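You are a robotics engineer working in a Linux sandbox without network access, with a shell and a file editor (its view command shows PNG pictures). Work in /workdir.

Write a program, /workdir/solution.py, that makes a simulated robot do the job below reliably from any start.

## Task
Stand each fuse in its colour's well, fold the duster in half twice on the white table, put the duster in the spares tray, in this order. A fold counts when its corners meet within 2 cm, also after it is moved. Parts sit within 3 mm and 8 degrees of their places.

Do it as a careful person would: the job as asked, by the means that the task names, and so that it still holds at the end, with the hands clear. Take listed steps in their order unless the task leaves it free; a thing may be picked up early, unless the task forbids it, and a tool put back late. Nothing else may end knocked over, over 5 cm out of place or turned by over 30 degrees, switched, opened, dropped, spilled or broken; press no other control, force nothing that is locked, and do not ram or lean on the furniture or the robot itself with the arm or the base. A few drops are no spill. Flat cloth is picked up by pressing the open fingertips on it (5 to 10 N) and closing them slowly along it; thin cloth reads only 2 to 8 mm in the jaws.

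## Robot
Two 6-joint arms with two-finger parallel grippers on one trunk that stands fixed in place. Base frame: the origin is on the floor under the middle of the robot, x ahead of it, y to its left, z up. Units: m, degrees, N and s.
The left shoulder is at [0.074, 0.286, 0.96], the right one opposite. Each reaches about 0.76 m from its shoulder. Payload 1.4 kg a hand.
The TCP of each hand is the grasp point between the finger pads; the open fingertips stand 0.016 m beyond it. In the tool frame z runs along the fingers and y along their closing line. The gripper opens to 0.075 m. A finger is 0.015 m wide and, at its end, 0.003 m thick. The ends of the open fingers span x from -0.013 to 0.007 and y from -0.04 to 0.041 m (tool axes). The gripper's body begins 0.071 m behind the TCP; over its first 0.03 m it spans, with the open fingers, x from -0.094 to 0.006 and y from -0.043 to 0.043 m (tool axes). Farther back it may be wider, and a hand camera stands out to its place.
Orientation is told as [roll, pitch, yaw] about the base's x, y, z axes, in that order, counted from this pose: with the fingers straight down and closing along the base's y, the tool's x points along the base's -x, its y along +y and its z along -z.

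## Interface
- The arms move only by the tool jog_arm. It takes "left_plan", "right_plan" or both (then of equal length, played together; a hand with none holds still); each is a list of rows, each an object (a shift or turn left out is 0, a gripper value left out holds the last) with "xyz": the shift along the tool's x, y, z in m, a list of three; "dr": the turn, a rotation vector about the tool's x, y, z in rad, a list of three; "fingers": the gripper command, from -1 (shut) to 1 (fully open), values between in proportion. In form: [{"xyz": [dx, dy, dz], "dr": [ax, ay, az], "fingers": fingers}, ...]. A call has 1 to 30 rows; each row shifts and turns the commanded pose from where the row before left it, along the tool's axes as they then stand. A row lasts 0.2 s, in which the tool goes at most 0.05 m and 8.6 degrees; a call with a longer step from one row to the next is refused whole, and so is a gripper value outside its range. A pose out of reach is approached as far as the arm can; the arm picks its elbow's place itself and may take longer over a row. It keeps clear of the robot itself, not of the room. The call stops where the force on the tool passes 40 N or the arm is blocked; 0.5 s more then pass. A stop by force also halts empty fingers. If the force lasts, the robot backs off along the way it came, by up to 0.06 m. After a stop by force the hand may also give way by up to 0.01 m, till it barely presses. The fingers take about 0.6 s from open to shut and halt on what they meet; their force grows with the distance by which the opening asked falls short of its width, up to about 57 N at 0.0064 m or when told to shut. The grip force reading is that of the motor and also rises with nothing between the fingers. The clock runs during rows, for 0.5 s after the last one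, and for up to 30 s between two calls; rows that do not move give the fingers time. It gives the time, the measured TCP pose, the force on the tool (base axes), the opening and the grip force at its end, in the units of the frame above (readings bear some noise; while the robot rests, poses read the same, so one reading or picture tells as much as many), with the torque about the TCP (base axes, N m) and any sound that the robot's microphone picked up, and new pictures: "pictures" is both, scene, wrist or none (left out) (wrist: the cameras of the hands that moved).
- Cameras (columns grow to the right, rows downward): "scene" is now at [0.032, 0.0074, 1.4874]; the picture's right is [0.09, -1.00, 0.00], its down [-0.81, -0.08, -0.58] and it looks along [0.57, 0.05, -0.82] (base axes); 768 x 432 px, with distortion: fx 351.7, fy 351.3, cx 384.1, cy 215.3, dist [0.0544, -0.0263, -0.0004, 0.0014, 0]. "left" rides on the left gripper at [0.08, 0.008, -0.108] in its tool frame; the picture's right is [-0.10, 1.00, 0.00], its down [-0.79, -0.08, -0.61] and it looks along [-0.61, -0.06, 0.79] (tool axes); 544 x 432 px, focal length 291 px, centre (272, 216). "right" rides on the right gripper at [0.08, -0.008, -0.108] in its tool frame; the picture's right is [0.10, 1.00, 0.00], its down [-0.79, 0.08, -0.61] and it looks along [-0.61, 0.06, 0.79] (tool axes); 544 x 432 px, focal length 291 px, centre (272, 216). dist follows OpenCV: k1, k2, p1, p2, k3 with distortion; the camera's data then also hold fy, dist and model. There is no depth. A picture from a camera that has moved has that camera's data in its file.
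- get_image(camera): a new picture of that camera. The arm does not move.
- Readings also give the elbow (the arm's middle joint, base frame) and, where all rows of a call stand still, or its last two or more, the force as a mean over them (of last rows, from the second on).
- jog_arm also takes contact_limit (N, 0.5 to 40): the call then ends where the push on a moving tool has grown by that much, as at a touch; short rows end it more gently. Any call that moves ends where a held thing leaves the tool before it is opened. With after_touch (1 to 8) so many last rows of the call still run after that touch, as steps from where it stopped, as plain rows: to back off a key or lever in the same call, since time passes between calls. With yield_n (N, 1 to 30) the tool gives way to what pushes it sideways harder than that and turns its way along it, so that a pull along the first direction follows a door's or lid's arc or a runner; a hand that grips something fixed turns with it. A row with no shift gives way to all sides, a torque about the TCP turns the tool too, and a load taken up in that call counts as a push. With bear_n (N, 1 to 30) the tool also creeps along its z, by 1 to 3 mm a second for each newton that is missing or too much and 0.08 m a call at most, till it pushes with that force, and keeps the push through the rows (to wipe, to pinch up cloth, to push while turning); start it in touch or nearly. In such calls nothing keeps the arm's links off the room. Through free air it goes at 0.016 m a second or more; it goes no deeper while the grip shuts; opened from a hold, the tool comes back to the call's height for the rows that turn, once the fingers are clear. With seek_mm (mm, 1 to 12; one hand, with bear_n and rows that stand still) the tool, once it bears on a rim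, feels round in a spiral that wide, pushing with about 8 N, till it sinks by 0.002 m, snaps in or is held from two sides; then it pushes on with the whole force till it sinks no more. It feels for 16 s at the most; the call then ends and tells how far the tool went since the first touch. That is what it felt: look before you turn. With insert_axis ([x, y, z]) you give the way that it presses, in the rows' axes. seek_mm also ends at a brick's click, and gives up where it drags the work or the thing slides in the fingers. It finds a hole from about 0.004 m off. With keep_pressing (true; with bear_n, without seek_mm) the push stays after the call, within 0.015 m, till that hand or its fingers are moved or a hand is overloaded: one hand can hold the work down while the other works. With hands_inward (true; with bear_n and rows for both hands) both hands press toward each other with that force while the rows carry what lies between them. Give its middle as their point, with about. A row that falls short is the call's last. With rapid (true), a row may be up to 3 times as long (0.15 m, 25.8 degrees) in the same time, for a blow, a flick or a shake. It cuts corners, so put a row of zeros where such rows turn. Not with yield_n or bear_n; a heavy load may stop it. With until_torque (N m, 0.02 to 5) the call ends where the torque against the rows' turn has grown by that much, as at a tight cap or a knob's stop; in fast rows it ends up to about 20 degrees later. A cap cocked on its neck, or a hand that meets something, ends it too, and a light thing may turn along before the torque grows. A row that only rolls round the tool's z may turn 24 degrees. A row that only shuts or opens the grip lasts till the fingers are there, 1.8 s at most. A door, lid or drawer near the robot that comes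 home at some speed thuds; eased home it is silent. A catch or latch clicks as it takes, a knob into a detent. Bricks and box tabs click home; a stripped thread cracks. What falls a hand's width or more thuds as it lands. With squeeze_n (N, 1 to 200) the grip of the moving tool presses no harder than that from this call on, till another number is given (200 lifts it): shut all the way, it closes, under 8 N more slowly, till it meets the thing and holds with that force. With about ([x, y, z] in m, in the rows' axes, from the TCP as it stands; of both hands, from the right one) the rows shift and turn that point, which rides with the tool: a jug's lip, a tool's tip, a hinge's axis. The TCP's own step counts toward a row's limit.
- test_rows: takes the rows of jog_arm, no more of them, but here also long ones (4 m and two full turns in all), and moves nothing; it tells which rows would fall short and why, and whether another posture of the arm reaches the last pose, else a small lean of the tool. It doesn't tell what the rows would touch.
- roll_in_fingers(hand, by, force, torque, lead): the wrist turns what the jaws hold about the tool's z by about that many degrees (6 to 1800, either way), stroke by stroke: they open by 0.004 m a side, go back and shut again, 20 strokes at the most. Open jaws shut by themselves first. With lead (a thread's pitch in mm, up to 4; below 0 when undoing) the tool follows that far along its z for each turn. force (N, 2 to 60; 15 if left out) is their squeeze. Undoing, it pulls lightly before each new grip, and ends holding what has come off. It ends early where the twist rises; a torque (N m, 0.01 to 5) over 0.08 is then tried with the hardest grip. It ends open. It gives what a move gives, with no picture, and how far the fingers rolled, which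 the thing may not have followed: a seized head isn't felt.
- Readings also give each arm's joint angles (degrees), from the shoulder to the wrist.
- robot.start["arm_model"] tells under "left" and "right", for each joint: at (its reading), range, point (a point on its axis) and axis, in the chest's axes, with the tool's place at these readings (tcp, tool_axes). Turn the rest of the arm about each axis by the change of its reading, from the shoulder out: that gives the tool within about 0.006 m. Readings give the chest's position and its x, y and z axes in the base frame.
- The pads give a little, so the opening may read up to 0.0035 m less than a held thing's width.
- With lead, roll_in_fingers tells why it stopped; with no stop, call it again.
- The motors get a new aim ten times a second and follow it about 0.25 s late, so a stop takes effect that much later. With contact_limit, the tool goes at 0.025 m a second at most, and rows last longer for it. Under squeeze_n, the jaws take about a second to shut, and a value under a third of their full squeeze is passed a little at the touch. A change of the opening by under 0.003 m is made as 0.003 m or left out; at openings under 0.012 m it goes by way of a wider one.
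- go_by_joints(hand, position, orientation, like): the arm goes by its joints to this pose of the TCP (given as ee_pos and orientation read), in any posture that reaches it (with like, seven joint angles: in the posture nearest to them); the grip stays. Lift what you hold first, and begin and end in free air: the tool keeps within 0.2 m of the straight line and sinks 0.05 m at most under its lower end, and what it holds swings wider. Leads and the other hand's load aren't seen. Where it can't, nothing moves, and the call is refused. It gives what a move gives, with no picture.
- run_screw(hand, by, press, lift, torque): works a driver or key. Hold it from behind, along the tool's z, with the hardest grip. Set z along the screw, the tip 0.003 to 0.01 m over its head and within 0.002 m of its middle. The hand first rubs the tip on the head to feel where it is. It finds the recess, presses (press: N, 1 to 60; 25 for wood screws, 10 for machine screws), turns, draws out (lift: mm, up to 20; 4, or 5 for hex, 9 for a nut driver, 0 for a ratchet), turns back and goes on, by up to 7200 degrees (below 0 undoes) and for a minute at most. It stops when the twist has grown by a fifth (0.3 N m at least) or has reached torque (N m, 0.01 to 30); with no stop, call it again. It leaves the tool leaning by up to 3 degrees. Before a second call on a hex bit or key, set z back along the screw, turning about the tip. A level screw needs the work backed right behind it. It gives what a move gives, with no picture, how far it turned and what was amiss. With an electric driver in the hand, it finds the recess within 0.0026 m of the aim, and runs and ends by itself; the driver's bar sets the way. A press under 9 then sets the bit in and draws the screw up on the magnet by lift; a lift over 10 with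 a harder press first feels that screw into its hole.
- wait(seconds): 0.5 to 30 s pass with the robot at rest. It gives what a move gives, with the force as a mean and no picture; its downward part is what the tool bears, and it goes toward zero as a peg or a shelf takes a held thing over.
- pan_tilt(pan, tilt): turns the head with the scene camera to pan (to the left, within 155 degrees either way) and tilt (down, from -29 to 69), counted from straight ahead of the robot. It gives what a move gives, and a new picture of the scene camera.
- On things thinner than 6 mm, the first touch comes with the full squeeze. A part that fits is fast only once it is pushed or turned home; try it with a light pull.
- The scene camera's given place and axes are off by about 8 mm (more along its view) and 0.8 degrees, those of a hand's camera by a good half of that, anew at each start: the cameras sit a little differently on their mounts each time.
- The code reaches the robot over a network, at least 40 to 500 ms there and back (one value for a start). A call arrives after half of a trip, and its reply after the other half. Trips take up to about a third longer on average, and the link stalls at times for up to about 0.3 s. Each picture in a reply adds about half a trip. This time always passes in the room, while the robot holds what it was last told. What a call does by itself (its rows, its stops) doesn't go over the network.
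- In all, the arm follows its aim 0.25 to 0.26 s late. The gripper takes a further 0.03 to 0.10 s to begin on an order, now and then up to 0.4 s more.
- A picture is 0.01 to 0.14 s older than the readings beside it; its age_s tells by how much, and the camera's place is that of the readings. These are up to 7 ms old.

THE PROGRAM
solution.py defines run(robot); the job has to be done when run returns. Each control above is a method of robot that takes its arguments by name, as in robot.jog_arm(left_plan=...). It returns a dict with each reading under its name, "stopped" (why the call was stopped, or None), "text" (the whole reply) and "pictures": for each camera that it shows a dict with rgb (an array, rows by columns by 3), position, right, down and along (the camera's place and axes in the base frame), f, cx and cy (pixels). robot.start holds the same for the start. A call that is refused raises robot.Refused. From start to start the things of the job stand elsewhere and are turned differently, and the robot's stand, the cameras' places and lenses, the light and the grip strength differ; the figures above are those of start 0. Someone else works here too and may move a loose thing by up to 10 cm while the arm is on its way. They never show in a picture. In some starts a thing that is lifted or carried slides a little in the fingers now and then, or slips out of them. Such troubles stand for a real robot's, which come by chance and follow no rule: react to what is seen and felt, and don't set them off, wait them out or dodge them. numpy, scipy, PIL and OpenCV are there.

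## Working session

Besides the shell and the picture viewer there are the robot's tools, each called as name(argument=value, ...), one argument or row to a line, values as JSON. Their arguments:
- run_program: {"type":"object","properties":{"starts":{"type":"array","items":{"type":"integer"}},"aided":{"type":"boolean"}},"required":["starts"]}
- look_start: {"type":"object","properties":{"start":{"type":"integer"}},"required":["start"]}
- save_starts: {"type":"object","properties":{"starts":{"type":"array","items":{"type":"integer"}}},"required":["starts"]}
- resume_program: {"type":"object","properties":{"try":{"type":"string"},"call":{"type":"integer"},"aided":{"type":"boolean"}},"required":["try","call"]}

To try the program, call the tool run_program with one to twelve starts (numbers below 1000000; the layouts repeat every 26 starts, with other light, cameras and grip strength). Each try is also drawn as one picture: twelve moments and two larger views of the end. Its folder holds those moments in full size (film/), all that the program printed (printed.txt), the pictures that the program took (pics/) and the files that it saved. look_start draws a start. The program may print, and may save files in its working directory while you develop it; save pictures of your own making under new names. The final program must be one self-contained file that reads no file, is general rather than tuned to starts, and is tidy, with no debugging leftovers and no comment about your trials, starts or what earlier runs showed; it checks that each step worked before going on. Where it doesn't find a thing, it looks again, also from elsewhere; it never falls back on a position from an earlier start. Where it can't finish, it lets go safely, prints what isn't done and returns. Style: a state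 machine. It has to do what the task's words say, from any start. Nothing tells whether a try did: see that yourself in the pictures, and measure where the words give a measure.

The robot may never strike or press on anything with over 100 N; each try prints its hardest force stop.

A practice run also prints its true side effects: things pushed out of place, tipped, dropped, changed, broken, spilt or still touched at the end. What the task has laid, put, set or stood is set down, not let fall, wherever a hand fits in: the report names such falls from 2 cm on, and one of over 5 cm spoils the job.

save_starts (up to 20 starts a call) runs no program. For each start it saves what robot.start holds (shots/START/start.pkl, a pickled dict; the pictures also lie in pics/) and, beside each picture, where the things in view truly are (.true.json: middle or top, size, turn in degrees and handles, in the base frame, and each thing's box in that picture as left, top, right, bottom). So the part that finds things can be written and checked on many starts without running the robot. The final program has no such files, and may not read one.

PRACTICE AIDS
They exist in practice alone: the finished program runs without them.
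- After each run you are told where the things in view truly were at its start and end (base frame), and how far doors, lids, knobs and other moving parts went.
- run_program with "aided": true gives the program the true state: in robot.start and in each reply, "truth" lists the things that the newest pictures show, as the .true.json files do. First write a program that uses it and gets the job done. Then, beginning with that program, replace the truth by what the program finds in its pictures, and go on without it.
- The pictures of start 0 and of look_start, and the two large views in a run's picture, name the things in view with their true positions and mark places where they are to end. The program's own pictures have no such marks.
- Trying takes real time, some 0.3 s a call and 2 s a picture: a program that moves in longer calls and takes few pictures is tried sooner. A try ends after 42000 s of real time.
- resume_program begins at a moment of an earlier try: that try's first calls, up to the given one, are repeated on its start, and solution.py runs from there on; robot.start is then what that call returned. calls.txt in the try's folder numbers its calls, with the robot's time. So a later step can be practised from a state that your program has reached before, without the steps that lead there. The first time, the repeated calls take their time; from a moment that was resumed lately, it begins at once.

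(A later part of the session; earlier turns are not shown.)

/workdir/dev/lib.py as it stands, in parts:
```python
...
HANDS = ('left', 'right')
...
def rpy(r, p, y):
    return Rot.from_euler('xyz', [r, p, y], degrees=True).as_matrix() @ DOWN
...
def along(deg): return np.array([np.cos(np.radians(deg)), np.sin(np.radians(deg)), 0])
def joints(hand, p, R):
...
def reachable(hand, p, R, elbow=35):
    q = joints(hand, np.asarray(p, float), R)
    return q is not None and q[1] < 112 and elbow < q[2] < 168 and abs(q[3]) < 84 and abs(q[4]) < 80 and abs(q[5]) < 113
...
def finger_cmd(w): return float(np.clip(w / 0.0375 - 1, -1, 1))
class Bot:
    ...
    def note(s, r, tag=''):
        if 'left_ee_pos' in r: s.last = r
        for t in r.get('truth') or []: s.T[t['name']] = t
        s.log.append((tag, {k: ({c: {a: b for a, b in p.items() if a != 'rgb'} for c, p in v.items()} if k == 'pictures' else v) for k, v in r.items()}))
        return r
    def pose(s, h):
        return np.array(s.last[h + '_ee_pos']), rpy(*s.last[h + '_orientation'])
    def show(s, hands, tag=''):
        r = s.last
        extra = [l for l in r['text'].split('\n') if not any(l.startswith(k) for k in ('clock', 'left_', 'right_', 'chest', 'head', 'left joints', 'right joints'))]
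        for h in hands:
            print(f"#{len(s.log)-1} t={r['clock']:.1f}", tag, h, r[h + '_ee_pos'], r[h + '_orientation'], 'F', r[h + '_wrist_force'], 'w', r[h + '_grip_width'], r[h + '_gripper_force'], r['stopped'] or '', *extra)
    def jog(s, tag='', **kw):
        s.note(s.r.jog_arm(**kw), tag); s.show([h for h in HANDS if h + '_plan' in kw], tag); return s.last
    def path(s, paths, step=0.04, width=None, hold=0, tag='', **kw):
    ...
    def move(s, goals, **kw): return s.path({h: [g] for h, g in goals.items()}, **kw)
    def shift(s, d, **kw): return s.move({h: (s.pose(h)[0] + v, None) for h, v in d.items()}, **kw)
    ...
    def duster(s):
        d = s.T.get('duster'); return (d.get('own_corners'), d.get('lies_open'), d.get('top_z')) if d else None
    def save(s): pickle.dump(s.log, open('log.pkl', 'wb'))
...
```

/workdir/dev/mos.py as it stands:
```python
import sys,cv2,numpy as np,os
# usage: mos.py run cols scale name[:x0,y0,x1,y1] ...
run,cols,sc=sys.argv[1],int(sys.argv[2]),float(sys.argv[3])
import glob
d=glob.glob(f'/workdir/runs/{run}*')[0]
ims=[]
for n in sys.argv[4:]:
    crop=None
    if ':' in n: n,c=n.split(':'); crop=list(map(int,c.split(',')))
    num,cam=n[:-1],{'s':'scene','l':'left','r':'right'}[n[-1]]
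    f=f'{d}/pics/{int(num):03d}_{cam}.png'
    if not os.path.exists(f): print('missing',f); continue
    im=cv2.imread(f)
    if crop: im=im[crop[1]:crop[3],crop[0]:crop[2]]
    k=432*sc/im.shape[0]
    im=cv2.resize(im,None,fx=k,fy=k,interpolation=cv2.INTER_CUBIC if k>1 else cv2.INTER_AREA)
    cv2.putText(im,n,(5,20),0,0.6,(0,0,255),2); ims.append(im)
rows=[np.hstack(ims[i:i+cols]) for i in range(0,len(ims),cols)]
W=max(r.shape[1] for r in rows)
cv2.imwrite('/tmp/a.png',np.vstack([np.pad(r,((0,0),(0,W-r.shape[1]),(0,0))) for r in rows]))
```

View /tmp/a.png

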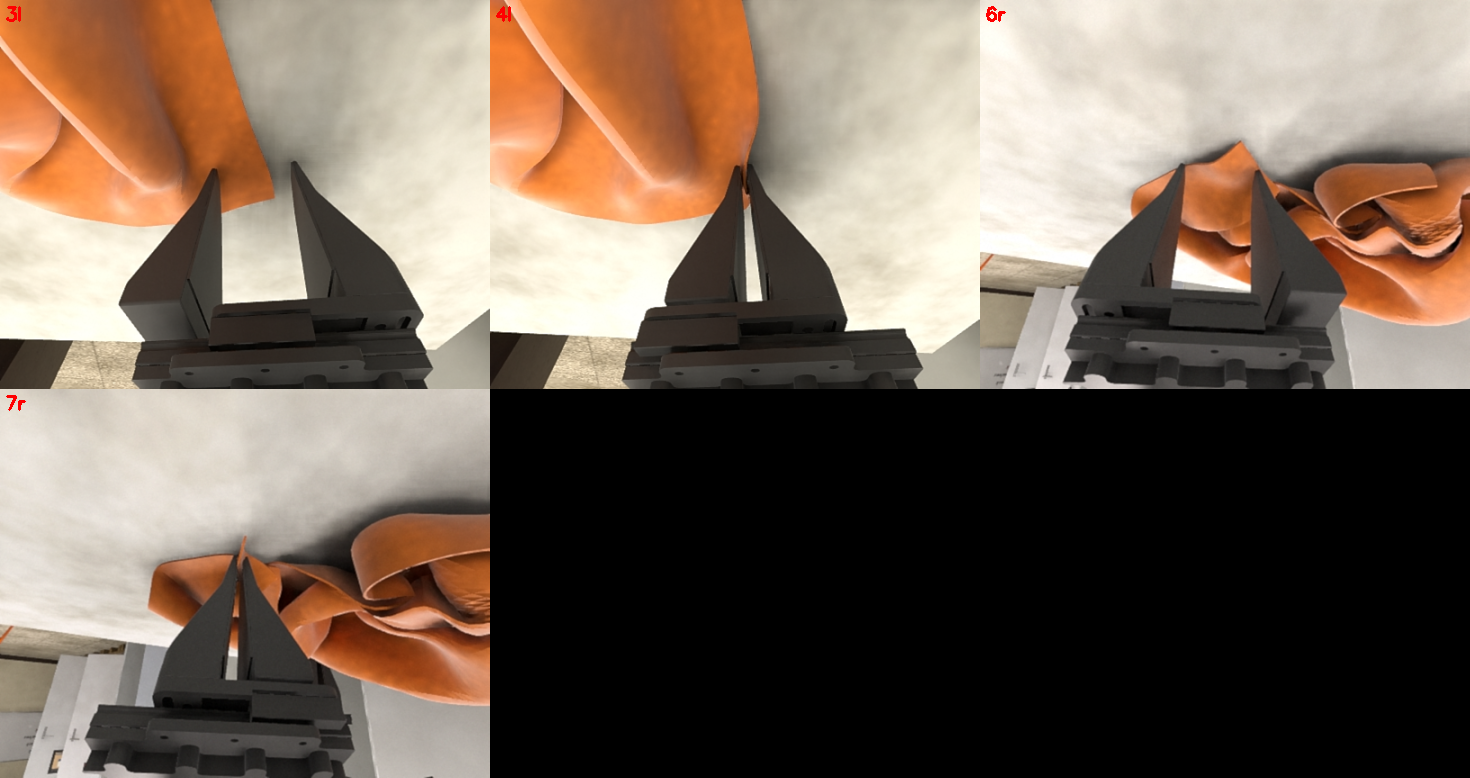

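```bash
cd /workdir; ls -la --time-style=full-iso runs/005_start4 | head; cat runs/005_start4/calls.txt
python3 - <<'EOF'
s=open('dev/lib.py').read()
s=s.replace("""        if 'left_ee_pos' in r: s.last = r
""","""        if 'left_ee_pos' in r: s.last = r
        for c, p in (r.get('pictures') or {}).items(): cv2.imwrite(f'p{len(s.log):03d}{c[0]}.png', p['rgb'][:, :, ::-1])
""")
s=s.replace("r['stopped'] or '', *extra)","*[e[:110] for e in extra])")
open('dev/lib.py','w').write(s)
s=open('dev/mos.py').read()
s=s.replace("f=f'{d}/pics/{int(num):03d}_{cam}.png'","f=f'{d}/p{int(num):03d}{cam[0]}.png'")
open('dev/mos.py','w').write(s)
EOF
cat > dev/e2.py <<'EOF'
def run(robot):
    b = Bot(robot)
    b.shift({h: [0,0,0.0] for h in HANDS}, width=0, hold=3)
    b.move({'left': ([0.44,0.24,0.95], rpy(0,-35,0)), 'right': ([0.44,0.0,0.95], rpy(0,-35,30))}, step=0.03, pictures='scene'); print(b.duster())
    b.move({'left': ([0.44,0.26,1.15], rpy(0,-60,0)), 'right': ([0.44,-0.04,1.15], rpy(0,-60,20))}, step=0.03, hold=3, pictures='both'); print(b.duster())
    b.move({'left': ([0.44,0.28,1.15], rpy(0,-60,0)), 'right': ([0.44,-0.06,1.15], rpy(0,-60,20))}, step=0.01, hold=3, pictures='scene'); print(b.duster())
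    b.save()
EOF
cat dev/lib.py dev/e2.py > solution.py
```

```text
total 1064
drwxr-xr-x 4 agent agent    4096 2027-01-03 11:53:06.784457846 +0000 .
drwxr-xr-x 5 agent agent    4096 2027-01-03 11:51:00.128451791 +0000 ..
-rw-r--r-- 1 agent agent     116 1970-01-01 00:00:00.000000000 +0000 calls.txt
drwxr-xr-x 2 agent agent    4096 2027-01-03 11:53:06.780457846 +0000 film
-rw-r--r-- 1 agent agent 1016663 1970-01-01 00:00:00.000000000 +0000 film.png
-rw-r--r-- 1 agent agent   35450 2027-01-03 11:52:31.212456146 +0000 log.pkl
drwxr-xr-x 2 agent agent    4096 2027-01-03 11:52:31.183667382 +0000 pics
-rw-r--r-- 1 agent agent    2355 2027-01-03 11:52:31.208456145 +0000 printed.txt
-rw-r--r-- 1 agent agent    6977 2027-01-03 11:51:00.133719537 +0000 solution.py
1 3.2 s jog_arm
2 5.2 s jog_arm
3 7.8 s jog_arm
4 12.5 s jog_arm
5 15.7 s jog_arm
6 21.9 s jog_arm
7 23.4 s jog_arm
```

resume_program(
  try="runs/005_start4",
  call=7,
  aided=true,
)

```text
start 4: the program ran to its end; ended at 33 s after 4 calls; force stops 0; side effects: kit cloth is still touched; picture: runs/006_start4/film.png
truly, at the start (base frame, m): green spare fuse middle [0.323, -0.283, 0.769], turned -110.0 degrees; red spare fuse middle [0.284, -0.19, 0.769], turned -66.0 degrees; blue spare fuse middle [0.373, -0.461, 0.769], turned -56.0 degrees; yellow spare fuse middle [0.292, -0.111, 0.769], turned -104.0 degrees; white spare fuse middle [0.33, -0.337, 0.769], turned -80.0 degrees; duster middle [0.428, 0.215, 0.762], its own corners [[0.36, 0.296, 0.741], [0.353, 0.166, 0.768], [0.418, 0.112, 0.741], [0.524, 0.343, 0.741]], 29% lying open; white table top [0.504, 0.014, 0.74], turned -78.0 degrees; spares tray top [0.563, -0.28, 0.744], turned -78.0 degrees; spares tray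 middle [0.532, -0.286, 0.755], turned -78.0 degrees
truly, at the end (base frame, m): green spare fuse middle [0.323, -0.283, 0.769], turned -110.0 degrees; red spare fuse middle [0.284, -0.19, 0.769], turned -66.0 degrees; blue spare fuse middle [0.373, -0.461, 0.769], turned -56.0 degrees; yellow spare fuse middle [0.292, -0.111, 0.769], turned -104.0 degrees; white spare fuse middle [0.33, -0.337, 0.769], turned -80.0 degrees; duster middle [0.441, 0.095, 1.006], its own corners [[0.433, 0.25, 0.799], [0.418, -0.066, 0.855], [0.426, -0.053, 1.133], [0.454, 0.274, 1.156]], 9% lying open; spares tray top [0.563, -0.28, 0.744], turned -78.0 degrees
#1 t=25.4  left [0.5082, 0.3228, 0.7876] [-1.2, 1.8, 19.9] F [1.2, 1.1, -0.8] w 0.0019 50.0
#1 t=25.4  right [0.4542, 0.1398, 0.7726] [0.4, -24.1, 44.6] F [-0.6, -1.0, 0.6] w 0.0024 50.2
#2 t=27.8  left [0.4405, 0.2402, 0.9562] [-0.9, -35.1, 1.2] F [1.0, -0.1, 0.1] w 0.0019 49.9
#2 t=27.8  right [0.4397, 0.0057, 0.9416] [0.0, -34.5, 31.1] F [0.8, 1.7, 0.9] w 0.0024 50.7
([[0.401, 0.278, 0.741], [0.325, 0.171, 0.758], [0.423, -0.001, 0.921], [0.456, 0.241, 0.953]], 0.26, 0.967)
#3 t=30.8  left [0.4397, 0.2551, 1.1463] [1.0, -59.7, -1.7] F [0.2, -0.2, 0.3] w 0.0019 49.7
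#3 t=30.8  right [0.4402, -0.0402, 1.1434] [-1.2, -58.6, 21.0] F [0.3, 0.3, -1.1] w 0.0024 50.3
([[0.414, 0.271, 0.797], [0.442, -0.041, 0.825], [0.43, -0.039, 1.119], [0.453, 0.253, 1.154]], 0.11, 1.169)
#4 t=33.1  left [0.4398, 0.2761, 1.1493] [-0.8, -59.9, 0.1] F [0.2, -1.8, -0.3] w 0.0019 49.4
#4 t=33.1  right [0.4365, -0.0548, 1.157] [2.1, -60.8, 18.1] F [0.9, 3.2, 0.9] w 0.0024 49.9
([[0.43, 0.248, 0.799], [0.423, -0.072, 0.855], [0.426, -0.053, 1.133], [0.454, 0.274, 1.156]], 0.09, 1.172)
```

```bash
cd /workdir; python3 dev/mos.py 006 2 1 2s 3s 3l 4s
```

```text
(no output)
```

View /tmp/a.png

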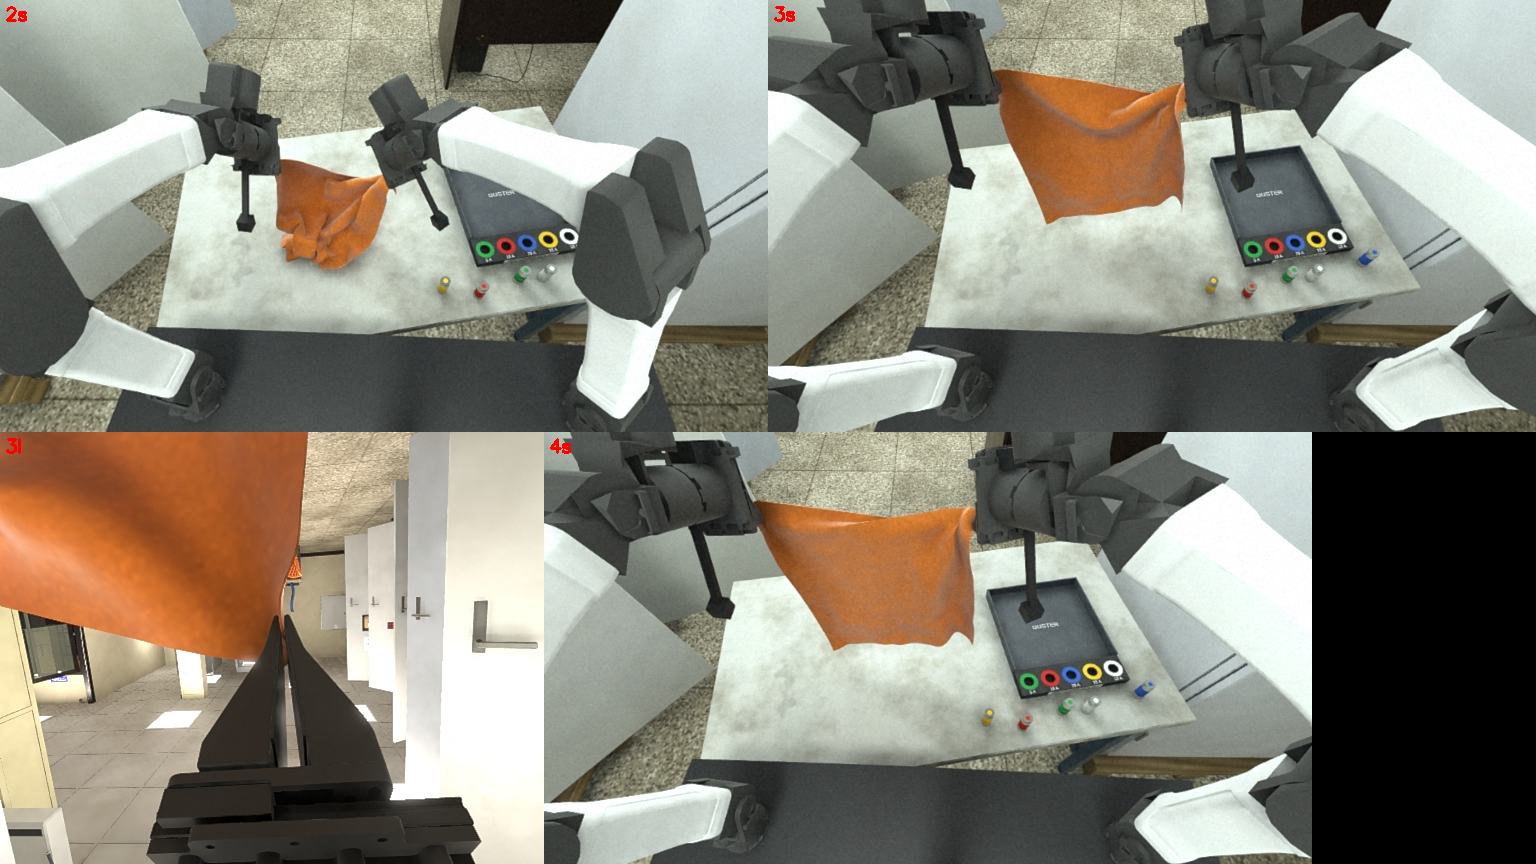

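```bash
cd /workdir; cat runs/006_start4/calls.txt
cat > dev/e3.py <<'EOF'
def run(robot):
    b = Bot(robot)
    def both(x, z, lean, half=0.165, y=0.11):
        return {'left': ([x,y+half,z], rpy(0,-lean,0)), 'right': ([x,y-half,z], rpy(0,-lean,0))}
    def go(pts, **kw):
        g = [both(*p) for p in pts]
        b.path({h: [q[h] for q in g] for h in HANDS}, **kw); print(b.duster())
    go([(0.27,1.13,45)], step=0.02, hold=4)
    go([(0.31,1.09,40),(0.53,0.90,35)], step=0.015, hold=2, pictures='both')
    go([(0.45,0.89,30),(0.36,0.83,25)], step=0.015, hold=2, pictures='both')
    C = np.array(b.T['duster']['own_corners'])
    b.move({'left': (C[0]+[0,-0.01,0.035], rpy(0,-20,0)), 'right': (C[1]+[0,0.02,0.035], rpy(0,-20,0))}, step=0.01, hold=2, pictures='both'); print(b.duster())
    b.shift({h: [0,0,0.0] for h in HANDS}, width=0.025, hold=4, pictures='wrist'); print(b.duster())
    b.shift({h: [-0.02,0,0.08] for h in HANDS}, step=0.02, pictures='both'); print(b.duster())
    b.save()
EOF
cat dev/lib.py dev/e3.py > solution.py
```

```text
1 3.2 s jog_arm
2 5.2 s jog_arm
3 7.8 s jog_arm
4 12.5 s jog_arm
5 15.7 s jog_arm
6 21.9 s jog_arm
7 23.4 s jog_arm
8 25.4 s jog_arm
9 27.8 s jog_arm
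10 30.8 s jog_arm
11 33.1 s jog_arm
```

resume_program(
  try="runs/006_start4",
  call=11,
  aided=true,
)

```text
start 4: the program ran to its end; ended at 54 s after 6 calls; force stops 0; side effects: none; picture: runs/007_start4/film.png
truly, at the start (base frame, m): green spare fuse middle [0.323, -0.283, 0.769], turned -110.0 degrees; red spare fuse middle [0.284, -0.19, 0.769], turned -66.0 degrees; blue spare fuse middle [0.373, -0.461, 0.769], turned -56.0 degrees; yellow spare fuse middle [0.292, -0.111, 0.769], turned -104.0 degrees; white spare fuse middle [0.33, -0.337, 0.769], turned -80.0 degrees; duster middle [0.428, 0.215, 0.762], its own corners [[0.36, 0.296, 0.741], [0.353, 0.166, 0.768], [0.418, 0.112, 0.741], [0.524, 0.343, 0.741]], 29% lying open; white table top [0.504, 0.014, 0.74], turned -78.0 degrees; spares tray top [0.563, -0.28, 0.744], turned -78.0 degrees; spares tray middle [0.532, -0.286, 0.755], turned -78.0 degrees
truly, at the end (base frame, m): green spare fuse middle [0.323, -0.283, 0.769], turned -110.0 degrees; red spare fuse middle [0.284, -0.19, 0.769], turned -66.0 degrees; blue spare fuse middle [0.373, -0.461, 0.769], turned -56.0 degrees; yellow spare fuse middle [0.292, -0.111, 0.769], turned -104.0 degrees; white spare fuse middle [0.33, -0.337, 0.769], turned -80.0 degrees; duster middle [0.38, 0.084, 0.747], its own corners [[0.271, 0.239, 0.742], [0.398, -0.104, 0.742], [0.406, -0.086, 0.744], [0.339, 0.255, 0.744]], 38% lying open; white table top [0.504, 0.014, 0.74], turned -78.0 degrees; spares tray top [0.563, -0.28, 0.744], turned -78.0 degrees; spares tray middle [0.532, -0.286, 0.755], turned -78.0 degrees
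#1 t=36.5  left [0.2709, 0.2722, 1.1352] [-1.6, -46.3, 0.3] F [0.8, -0.4, -0.9] w 0.0019 50.0
#1 t=36.5  right [0.2717, -0.0519, 1.1318] [3.6, -45.3, -2.3] F [0.4, 0.3, -2.1] w 0.0024 49.9
([[0.243, 0.254, 0.784], [0.223, -0.06, 0.833], [0.254, -0.047, 1.108], [0.285, 0.271, 1.137]], 0.11, 1.152)
#2 t=42.5  left [0.5218, 0.2738, 0.8999] [-1.7, -34.5, 0.3] F [-1.2, -3.9, -0.6] w 0.0019 50.0
#2 t=42.5  right [0.5281, -0.0558, 0.9094] [1.8, -36.6, 0.0] F [-2.5, 3.5, -0.1] w 0.0024 49.7
([[0.29, 0.246, 0.742], [0.397, -0.102, 0.742], [0.511, -0.052, 0.89], [0.537, 0.27, 0.897]], 0.56, 0.91)
#3 t=46.7  left [0.3654, 0.2779, 0.827] [-1.2, -24.6, 0.6] F [1.4, -5.0, 0.2] w 0.0019 49.9
#3 t=46.7  right [0.3698, -0.0502, 0.8293] [1.9, -25.0, -1.5] F [0.2, 5.0, 0.0] w 0.0024 49.8
([[0.273, 0.244, 0.742], [0.397, -0.102, 0.742], [0.35, -0.047, 0.813], [0.38, 0.275, 0.82]], 0.38, 0.832)
#4 t=49.8  left [0.3128, 0.2416, 0.7919] [-2.2, -24.3, 1.7] F [0.4, -5.1, -0.8] w 0.0019 49.7 left hand out of reach, approached as far as the arm can: row 10 (row 10: the arm would meet the robot's body;
#4 t=49.8  right [0.3809, -0.081, 0.791] [0.5, -20.3, -0.1] F [-1.1, 5.6, 0.2] w 0.0024 50.1 left hand out of reach, approached as far as the arm can: row 10 (row 10: the arm would meet the robot's body;
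([[0.272, 0.239, 0.742], [0.398, -0.104, 0.742], [0.36, -0.078, 0.777], [0.328, 0.238, 0.785]], 0.37, 0.798)
#5 t=52.1  left [0.3081, 0.257, 0.7908] [2.4, -23.4, 1.3] F [0.1, -0.3, 0.5] w 0.0247 0.0
#5 t=52.1  right [0.3886, -0.1057, 0.7913] [-4.1, -21.1, -0.7] F [-0.4, 0.1, 0.9] w 0.0254 0.0
([[0.271, 0.239, 0.742], [0.398, -0.104, 0.742], [0.406, -0.086, 0.744], [0.339, 0.255, 0.744]], 0.38, 0.78)
#6 t=54.0  left [0.2794, 0.2621, 0.8628] [4.2, -21.4, 0.3] F [0.2, -0.1, -0.7] w 0.0247 0.0
#6 t=54.0  right [0.361, -0.1123, 0.8567] [-6.4, -18.5, 0.7] F [0.2, -0.1, -1.5] w 0.0254 0.0
([[0.271, 0.239, 0.742], [0.398, -0.104, 0.742], [0.406, -0.086, 0.744], [0.339, 0.255, 0.744]], 0.38, 0.78)
```

```bash
cd /workdir; python3 dev/mos.py 007 3 0.85 2s:150,80,630,400 3s:150,80,630,400 6s:150,80,630,400 4l 4r 6l 5l 5r 6r
```

```text
(no output)
```

View /tmp/a.png

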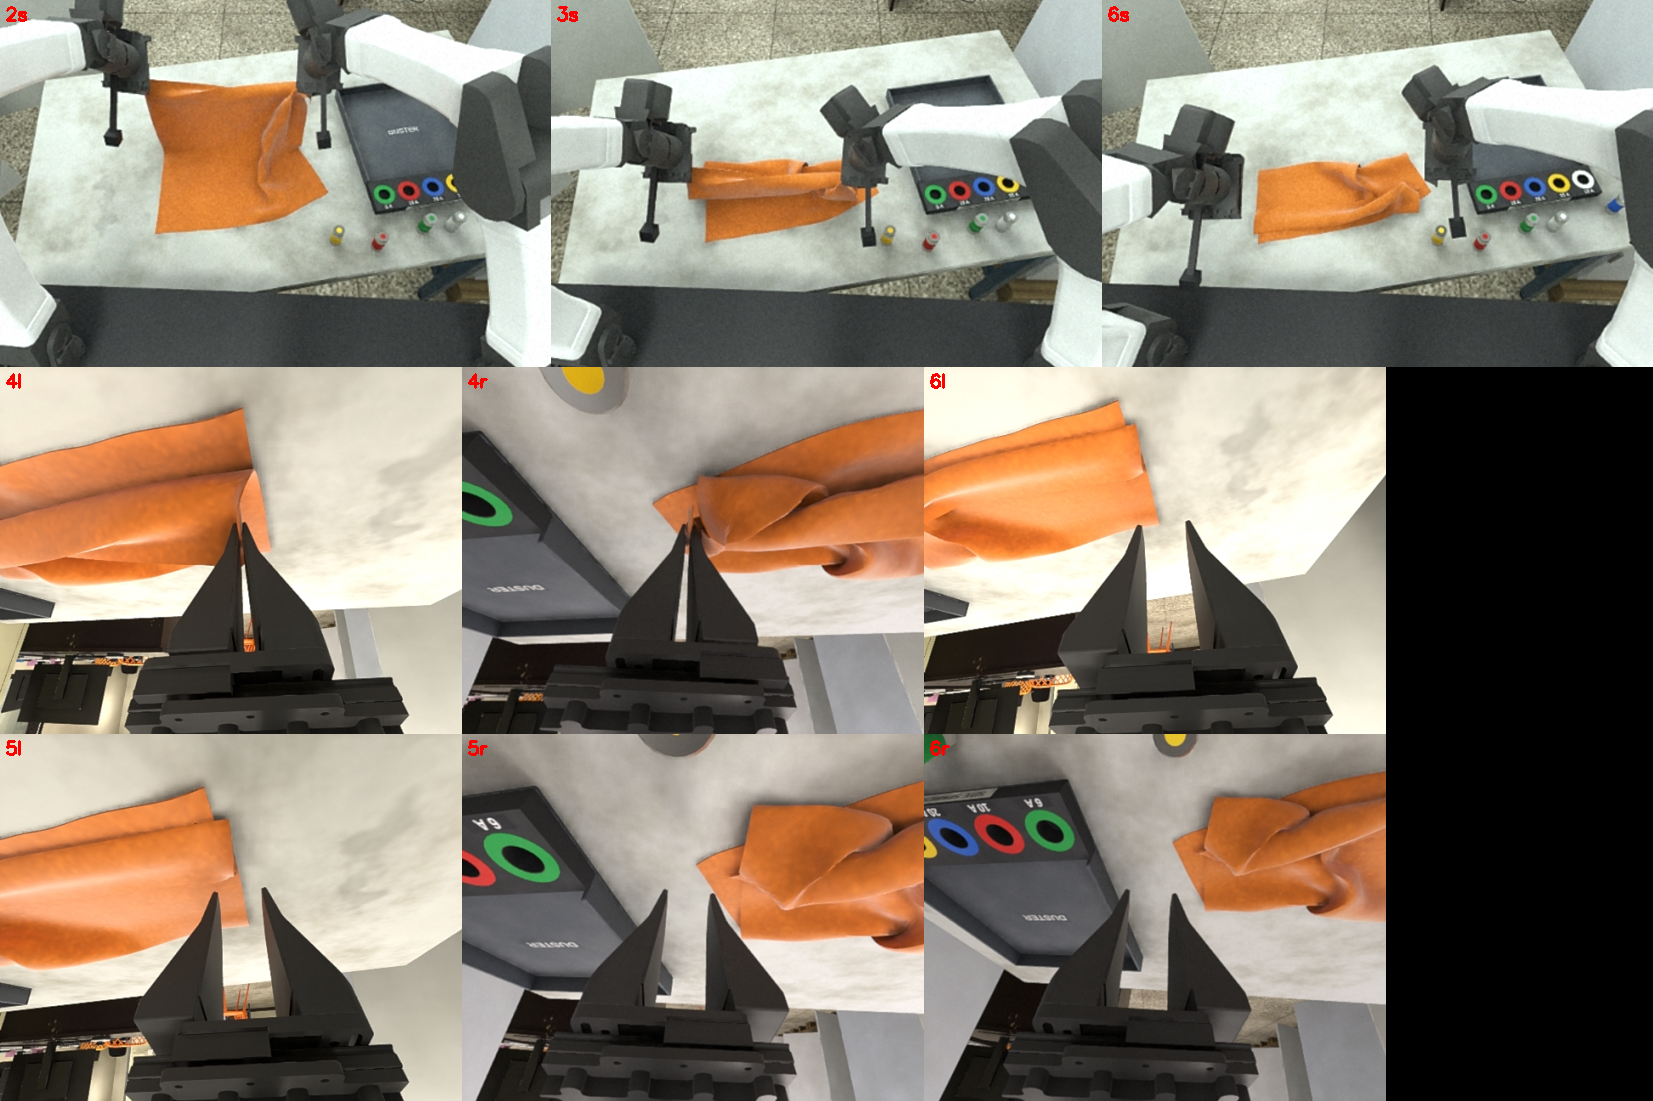

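```bash
cd /workdir
python3 - <<'EOF'
s=open('dev/lib.py').read()
s+='''
def tool(yaw, lean=0, toward=None):
    t = yaw if toward is None else toward
    return Rot.from_rotvec(-np.radians(lean) * along(t + 90)).as_matrix() @ rpy(0, 0, yaw)
def least_lean(hand, tip, yaw, toward=None, lean0=0, elbow=40):
    for lean in range(lean0, 80, 2):
        R = tool(yaw, lean, toward)
        if reachable(hand, tcp_for(tip, R), R, elbow): break
    return R
def tcp_for(tip, R):
    return np.asarray(tip, float) - R @ [-0.003 + 0.01 * np.clip(-R[2, 0] / 0.2, -1, 1), 0, 0.016]
def press_close(b, hands, w, depth=0.008, bear=None):
    for h in hands:
        b.shift({h: [0, 0, -0.05]}, step=0.005, contact_limit=4, tag='touch')
    plans = {}
    for h in hands:
        d = b.pose(h)[1].T @ [0, 0, -1.0]
        plans[h + '_plan'] = [{'xyz': (d * depth / 2).tolist()}] * 2 + [{'xyz': [0, 0, 0]}] * 2
    b.jog('press', **plans, pictures='wrist')
    rows = [{'fingers': finger_cmd(x)} for x in np.arange(w - 0.004, 0.011, -0.004)] + [{'fingers': -1}, {}, {}]
    b.jog('close', **{h + '_plan': rows for h in hands})
    b.shift({h: [0, 0, 0.025 + depth] for h in hands}, step=0.012, width=0, pictures='wrist', tag='lift')
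    print(b.duster())
'''
open('dev/lib.py','w').write(s)
EOF
cat > dev/e4.py <<'EOF'
def run(robot):
    b = Bot(robot)
    C = np.array(b.T['duster']['own_corners']); mid = np.array(b.T['duster']['centre'])
    gl = C[3] + 0.016*along(240); gr = C[2] + 0.016*along(45)
    gl[2] = gr[2] = 0.741
    Rl = least_lean('left', gl, -30); Rr = least_lean('right', gr+[0,0,0.06], 45)
    gl = tcp_for(gl, Rl); gr = tcp_for(gr, Rr)
    b.path({'left': [(gl+[0,0,0.11], Rl), (gl+[0,0,0.02], Rl)], 'right': [(gr+[-0.03,-0.03,0.1], Rr), (gr+[0,0,0.02], Rr)]}, width=0.036, hold=1)
    b.move({'left': (gl+[0,0,0.02], Rl), 'right': (gr+[0,0,0.02], Rr)})
    press_close(b, HANDS, 0.036)
    def both(x, z, lean, half=0.165, y=0.11):
        return {'left': ([x,y+half,z], tool(-30,lean,0)), 'right': ([x,y-half,z], tool(45,lean,15))}
    def go(pts, **kw):
        g = [both(*p) for p in pts]
        b.path({h: [q[h] for q in g] for h in HANDS}, **kw); print(b.duster())
    go([(0.42,0.95,25,0.14),(0.36,1.15,45,0.16),(0.29,1.15,45,0.175)], step=0.03, hold=4, pictures='scene')
    go([(0.31,1.10,40),(0.6,0.84,35),(0.6,0.78,35)], step=0.02, hold=1, pictures='scene')
    b.shift({h: [0,0,0.0] for h in HANDS}, width=0.03, hold=2)
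    b.move({'left': ([0.33,0.3,0.9], tool(-90)), 'right': ([0.33,-0.12,0.9], tool(90))}, pictures='both'); print(b.duster())
    b.save()
EOF
cat dev/lib.py dev/e4.py > solution.py
```

```text
(no output)
```

run_program(
  starts=[4,10],
  aided=true,
)

```text
start 4: the program ran to its end; ended at 38 s after 11 calls; force stops 0; side effects: none; picture: runs/008_start4/film.png
truly, at the start (base frame, m): green spare fuse middle [0.323, -0.283, 0.769], turned -110.0 degrees; red spare fuse middle [0.284, -0.19, 0.769], turned -66.0 degrees; blue spare fuse middle [0.373, -0.461, 0.769], turned -56.0 degrees; yellow spare fuse middle [0.292, -0.111, 0.769], turned -104.0 degrees; white spare fuse middle [0.33, -0.337, 0.769], turned -80.0 degrees; duster middle [0.428, 0.215, 0.762], its own corners [[0.36, 0.296, 0.741], [0.353, 0.166, 0.768], [0.418, 0.112, 0.741], [0.524, 0.343, 0.741]], 29% lying open; white table top [0.504, 0.014, 0.74], turned -78.0 degrees; spares tray top [0.563, -0.28, 0.744], turned -78.0 degrees; spares tray middle [0.532, -0.286, 0.755], turned -78.0 degrees
truly, at the end (base frame, m): green spare fuse middle [0.323, -0.283, 0.769], turned -110.0 degrees; red spare fuse middle [0.284, -0.19, 0.769], turned -66.0 degrees; blue spare fuse middle [0.373, -0.461, 0.769], turned -56.0 degrees; yellow spare fuse middle [0.292, -0.111, 0.769], turned -104.0 degrees; white spare fuse middle [0.33, -0.337, 0.769], turned -80.0 degrees; duster middle [0.439, -0.046, 0.752], its own corners [[0.365, 0.009, 0.741], [0.417, -0.087, 0.741], [0.643, -0.097, 0.747], [0.424, -0.04, 0.741]], 28% lying open; white table top [0.504, 0.014, 0.74], turned -78.0 degrees; spares tray middle [0.532, -0.286, 0.755], turned -78.0 degrees
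3, 0.7839] [0.8, 0.0, -29.8] F [-0.9, 0.0, 0.3] w 0.036 0.1
#1 t=3.9  right [0.4264, 0.1242, 0.7822] [0.4, -21.8, 44.6] F [-1.4, -1.4, 0.3] w 0.036 0.0
#2 t=4.8  left [0.5134, 0.33, 0.7777] [-0.1, -0.3, -30.2] F [-0.4, 0.3, 0.4] w 0.036 0.1
#2 t=4.8  right [0.4311, 0.127, 0.7795] [0.1, -22.4, 45.3] F [-1.9, -2.3, 0.6] w 0.036 0.0
#3 t=6.8 touch left [0.5114, 0.33, 0.7584] [-0.4, 0.1, -30.2] F [-3.1, -0.2, 0.1] w 0.036 0.0 stopped in row 6 (left hand): the force on the tool changed by as much as was asked; the commanded pose now li
#4 t=9.2 touch right [0.4331, 0.1328, 0.7629] [0.3, -23.7, 45.3] F [0.7, 0.4, 0.8] w 0.036 0.1 stopped in row 9 (right hand): the force on the tool changed by as much as was asked; the commanded pose now l
#5 t=10.7 press left [0.513, 0.3302, 0.7578] [0.0, -0.2, -30.2] F [1.1, -0.4, 2.2] w 0.036 0.0
#5 t=10.7 press right [0.4338, 0.1338, 0.7623] [0.4, -24.1, 45.3] F [0.6, -0.2, 2.4] w 0.036 0.1
#6 t=20.3 close left [0.5129, 0.3308, 0.7574] [0.1, -0.2, -30.3] F [-1.3, -0.9, 0.6] w 0.0 7.3
#6 t=20.3 close right [0.4357, 0.1353, 0.7621] [0.5, -24.6, 45.3] F [-0.5, 0.2, 2.4] w 0.0022 50.1
#7 t=21.6 lift left [0.5065, 0.3308, 0.7707] [-0.9, 1.3, -30.3] F [-0.8, -0.1, -0.3] w 0.0 7.2
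#7 t=21.6 lift right [0.4272, 0.1269, 0.7689] [0.2, -21.6, 45.5] F [0.1, -1.2, -0.5] w 0.0022 49.9
([[0.361, 0.295, 0.741], [0.353, 0.166, 0.768], [0.412, 0.11, 0.756], [0.533, 0.354, 0.741]], 0.3, 0.815)
#8 t=26.9  left [0.2888, 0.2837, 1.1606] [28.2, -39.8, -40.6] F [0.6, 0.2, 0.3] w 0.0 7.4
#8 t=26.9  right [0.2892, -0.0625, 1.1599] [-26.1, -39.2, 54.5] F [1.5, 1.3, 0.4] w 0.0022 49.6
([[0.36, -0.006, 0.747], [0.306, -0.108, 0.865], [0.275, -0.073, 1.142], [0.334, -0.066, 0.828]], 0.09, 1.17)
#9 t=33.5  left [0.5933, 0.279, 0.7802] [19.6, -29.5, -34.6] F [0.0, -0.2, 0.3] w 0.0 7.4
#9 t=33.5  right [0.6033, -0.063, 0.7958] [-20.3, -30.4, 49.6] F [0.4, 0.1, 0.6] w 0.0022 50.1
([[0.365, 0.009, 0.741], [0.417, -0.087, 0.741], [0.59, -0.077, 0.781], [0.424, -0.04, 0.741]], 0.27, 0.804)
#10 t=35.1  left [0.5932, 0.2791, 0.7798] [19.6, -29.4, -34.7] F [-1.7, 0.0, 1.1] w 0.03 0.1
#10 t=35.1  right [0.6018, -0.0635, 0.7916] [-20.2, -30.3, 49.6] F [-0.9, -0.1, -0.2] w 0.03 0.0
#11 t=37.6  left [0.334, 0.3027, 0.8933] [-0.4, -1.0, -89.5] F [1.4, 0.8, -0.6] w 0.03 0.0
#11 t=37.6  right [0.3353, -0.1241, 0.8926] [0.1, 0.3, 89.5] F [1.6, 1.0, 0.5] w 0.03 0.0
([[0.365, 0.009, 0.741], [0.417, -0.087, 0.741], [0.643, -0.097, 0.747], [0.424, -0.04, 0.741]], 0.28, 0.782)

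start 10: the program ran to its end; ended at 36 s after 11 calls; force stops 0; side effects: none; picture: runs/008_start10/film.png
truly, at the start (base frame, m): green spare fuse middle [0.333, -0.297, 0.769], turned -60.0 degrees; red spare fuse middle [0.296, -0.118, 0.769], turned -77.0 degrees; blue spare fuse middle [0.362, -0.415, 0.769], turned -109.0 degrees; yellow spare fuse middle [0.31, -0.249, 0.769], turned -71.0 degrees; white spare fuse middle [0.34, -0.364, 0.769], turned -54.0 degrees; duster middle [0.413, 0.233, 0.762], its own corners [[0.342, 0.309, 0.741], [0.342, 0.179, 0.768], [0.41, 0.129, 0.741], [0.502, 0.366, 0.741]], 29% lying open; white table top [0.501, 0.037, 0.74], turned -75.0 degrees; spares tray top [0.577, -0.254, 0.744], turned -75.0 degrees; spares tray middle [0.547, -0.262, 0.755], turned -75.0 degrees
truly, at the end (base frame, m): green spare fuse middle [0.333, -0.297, 0.769], turned -60.0 degrees; red spare fuse middle [0.296, -0.118, 0.769], turned -77.0 degrees; blue spare fuse middle [0.362, -0.415, 0.769], turned -109.0 degrees; yellow spare fuse middle [0.31, -0.249, 0.769], turned -71.0 degrees; white spare fuse middle [0.34, -0.364, 0.769], turned -54.0 degrees; duster middle [0.438, -0.026, 0.756], its own corners [[0.36, 0.073, 0.743], [0.378, -0.079, 0.744], [0.619, -0.062, 0.747], [0.393, -0.078, 0.741]], 30% lying open; white table top [0.501, 0.037, 0.74], turned -75.0 degrees; spares tray middle [0.547, -0.262, 0.755], turned -75.0 degrees
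9, -0.1, -29.6] F [0.4, -0.5, 0.2] w 0.036 0.0
#1 t=3.4  right [0.4185, 0.1383, 0.7827] [0.4, -23.6, 44.5] F [-1.4, -1.7, 1.2] w 0.036 0.0
#2 t=4.3  left [0.4915, 0.3531, 0.7771] [0.2, -0.1, -29.9] F [0.8, 0.5, 0.7] w 0.036 0.0
#2 t=4.3  right [0.421, 0.1424, 0.7786] [0.2, -24.2, 44.9] F [-2.4, -2.5, 0.8] w 0.036 0.1
#3 t=6.2 touch left [0.4909, 0.3525, 0.7587] [0.1, 0.2, -30.1] F [0.5, 0.5, 0.1] w 0.036 0.0 stopped in row 6 (left hand): the force on the tool changed by as much as was asked; the commanded pose now li
#4 t=8.6 touch right [0.4244, 0.1456, 0.7606] [0.5, -25.3, 44.7] F [0.2, -0.4, 0.4] w 0.036 0.0 stopped in row 9 (right hand): the force on the tool changed by as much as was asked; the commanded pose now l
#5 t=10.1 press left [0.4916, 0.3531, 0.758] [0.2, 0.1, -30.3] F [0.4, 0.7, 1.2] w 0.036 0.0
#5 t=10.1 press right [0.4249, 0.1464, 0.7603] [0.5, -25.5, 44.6] F [-0.5, 0.1, 1.4] w 0.036 0.0
#6 t=18.6 close left [0.4913, 0.3529, 0.7576] [0.2, 0.2, -30.3] F [-0.6, -0.1, 1.7] w 0.0008 0.7
#6 t=18.6 close right [0.4269, 0.1479, 0.7609] [0.4, -26.1, 44.6] F [1.0, 1.1, 1.4] w 0.0027 10.6
#7 t=19.9 lift left [0.4858, 0.3527, 0.7726] [-0.6, 1.3, -30.3] F [1.3, -0.4, -0.4] w 0.0006 0.1
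#7 t=19.9 lift right [0.4214, 0.1403, 0.768] [0.1, -23.8, 44.7] F [-1.3, -1.0, -0.9] w 0.0026 10.5
([[0.343, 0.31, 0.741], [0.342, 0.179, 0.768], [0.407, 0.128, 0.756], [0.51, 0.374, 0.741]], 0.3, 0.817)
#8 t=25.3  left [0.2915, 0.2837, 1.1593] [27.9, -39.5, -40.5] F [0.3, -0.1, 0.8] w 0.0006 0.1
#8 t=25.3  right [0.2913, -0.0632, 1.1594] [-26.1, -38.8, 54.6] F [0.5, 0.4, 0.5] w 0.0026 10.5
([[0.348, 0.059, 0.741], [0.329, -0.071, 0.848], [0.28, -0.073, 1.147], [0.32, -0.096, 0.837]], 0.1, 1.169)
#9 t=31.6  left [0.5934, 0.2797, 0.7813] [19.7, -29.3, -34.5] F [0.2, -0.6, 0.2] w 0.0006 0.0
#9 t=31.6  right [0.6004, -0.0595, 0.7944] [-20.0, -30.4, 49.5] F [-1.7, -1.1, 0.7] w 0.0026 11.0
([[0.36, 0.073, 0.743], [0.377, -0.079, 0.744], [0.586, -0.071, 0.784], [0.393, -0.078, 0.741]], 0.28, 0.8)
#10 t=33.1  left [0.5925, 0.2796, 0.7792] [19.4, -29.4, -34.5] F [-1.1, 0.1, 1.2] w 0.0296 0.0
#10 t=33.1  right [0.6005, -0.0592, 0.7935] [-20.0, -30.5, 49.7] F [-0.7, 0.5, 0.3] w 0.0296 0.0
#11 t=35.6  left [0.3338, 0.3008, 0.894] [-0.4, -0.5, -89.3] F [1.5, 0.7, 0.0] w 0.0296 0.1
#11 t=35.6  right [0.3356, -0.1237, 0.8905] [0.2, 0.5, 89.6] F [1.7, 1.2, -0.7] w 0.0296 0.1
([[0.36, 0.073, 0.743], [0.378, -0.079, 0.744], [0.619, -0.062, 0.747], [0.393, -0.078, 0.741]], 0.3, 0.789)
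```

```bash
cd /workdir; ls -la --time-style=full-iso runs/*/solution.py runs/*/printed.txt | tail -8
```

```text
-rw-r--r-- 1 agent agent 1076 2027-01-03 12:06:33.156496396 +0000 runs/006_start4/printed.txt
-rw-r--r-- 1 agent agent 6691 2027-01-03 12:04:17.114457169 +0000 runs/006_start4/solution.py
-rw-r--r-- 1 agent agent 1994 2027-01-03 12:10:25.328507495 +0000 runs/007_start4/printed.txt
-rw-r--r-- 1 agent agent 7056 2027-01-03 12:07:55.378007267 +0000 runs/007_start4/solution.py
-rw-r--r-- 1 agent agent 2543 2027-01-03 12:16:39.964525405 +0000 runs/008_start10/printed.txt
-rw-r--r-- 1 agent agent 8571 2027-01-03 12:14:21.231491322 +0000 runs/008_start10/solution.py
-rw-r--r-- 1 agent agent 2529 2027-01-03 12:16:42.800525541 +0000 runs/008_start4/printed.txt
-rw-r--r-- 1 agent agent 8571 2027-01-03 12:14:23.536709347 +0000 runs/008_start4/solution.py
```

```bash
cd /workdir; python3 dev/mos.py 008_start4 4 0.8 5l:120,60,420,300 7l:120,60,420,300 5r:120,60,420,300 7r:120,60,420,300; cp /tmp/a.png /tmp/b.png;  python3 dev/mos.py 008_start10 4 0.8 5l:120,60,420,300 7l:120,60,420,300 5r:120,60,420,300 7r:120,60,420,300; python3 -c "
import cv2,numpy as np
cv2.imwrite('/tmp/a.png',np.vstack([cv2.imread('/tmp/b.png'),cv2.imread('/tmp/a.png')]))
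import pickle
L=pickle.load(open('runs/008_start10/log.pkl','rb'))
print(L[6][1]['text'])"
```

```text
clock: 18.6
left_ee_pos: [0.4913, 0.3529, 0.7576]
left_orientation: [0.2, 0.2, -30.3]
left_wrist_force: [-0.6, -0.1, 1.7]
left_mean force: [-0.7, -0.37, 2.0]
left_ft_torque: [0.02, 0.04, 0.0]
left_grip_width: 0.0008
left_gripper_force: 0.7
left_joint angles: [-3.6, 57.0, 0.0, 71.5, 51.5, 90.2, -33.9]
left_elbow: [0.301, 0.3152, 1.1039]
right_ee_pos: [0.4269, 0.1479, 0.7609]
right_orientation: [0.4, -26.1, 44.6]
right_wrist_force: [1.0, 1.1, 1.4]
right_mean force: [-0.02, -0.18, 2.09]
right_ft_torque: [0.02, 0.04, 0.02]
right_grip_width: 0.0027
right_gripper_force: 10.6
right_joint angles: [50.9, 69.4, 0.0, 47.5, 37.1, 92.4, 5.7]
right_elbow: [0.228, -0.093, 1.0532]
left joints allow a turn about the tool's z of: [80.0, -160.0]
right joints allow a turn about the tool's z of: [110.0, -120.0]
chest position: [-0.0003, 0.0001, 0.9599]
chest axes: [[1.0, 0.0, 0.0001], [0.0, 1.0, 0.0001], [-0.0001, -0.0001, 1.0]]
head pan, tilt: [4.9, 63.4]
```

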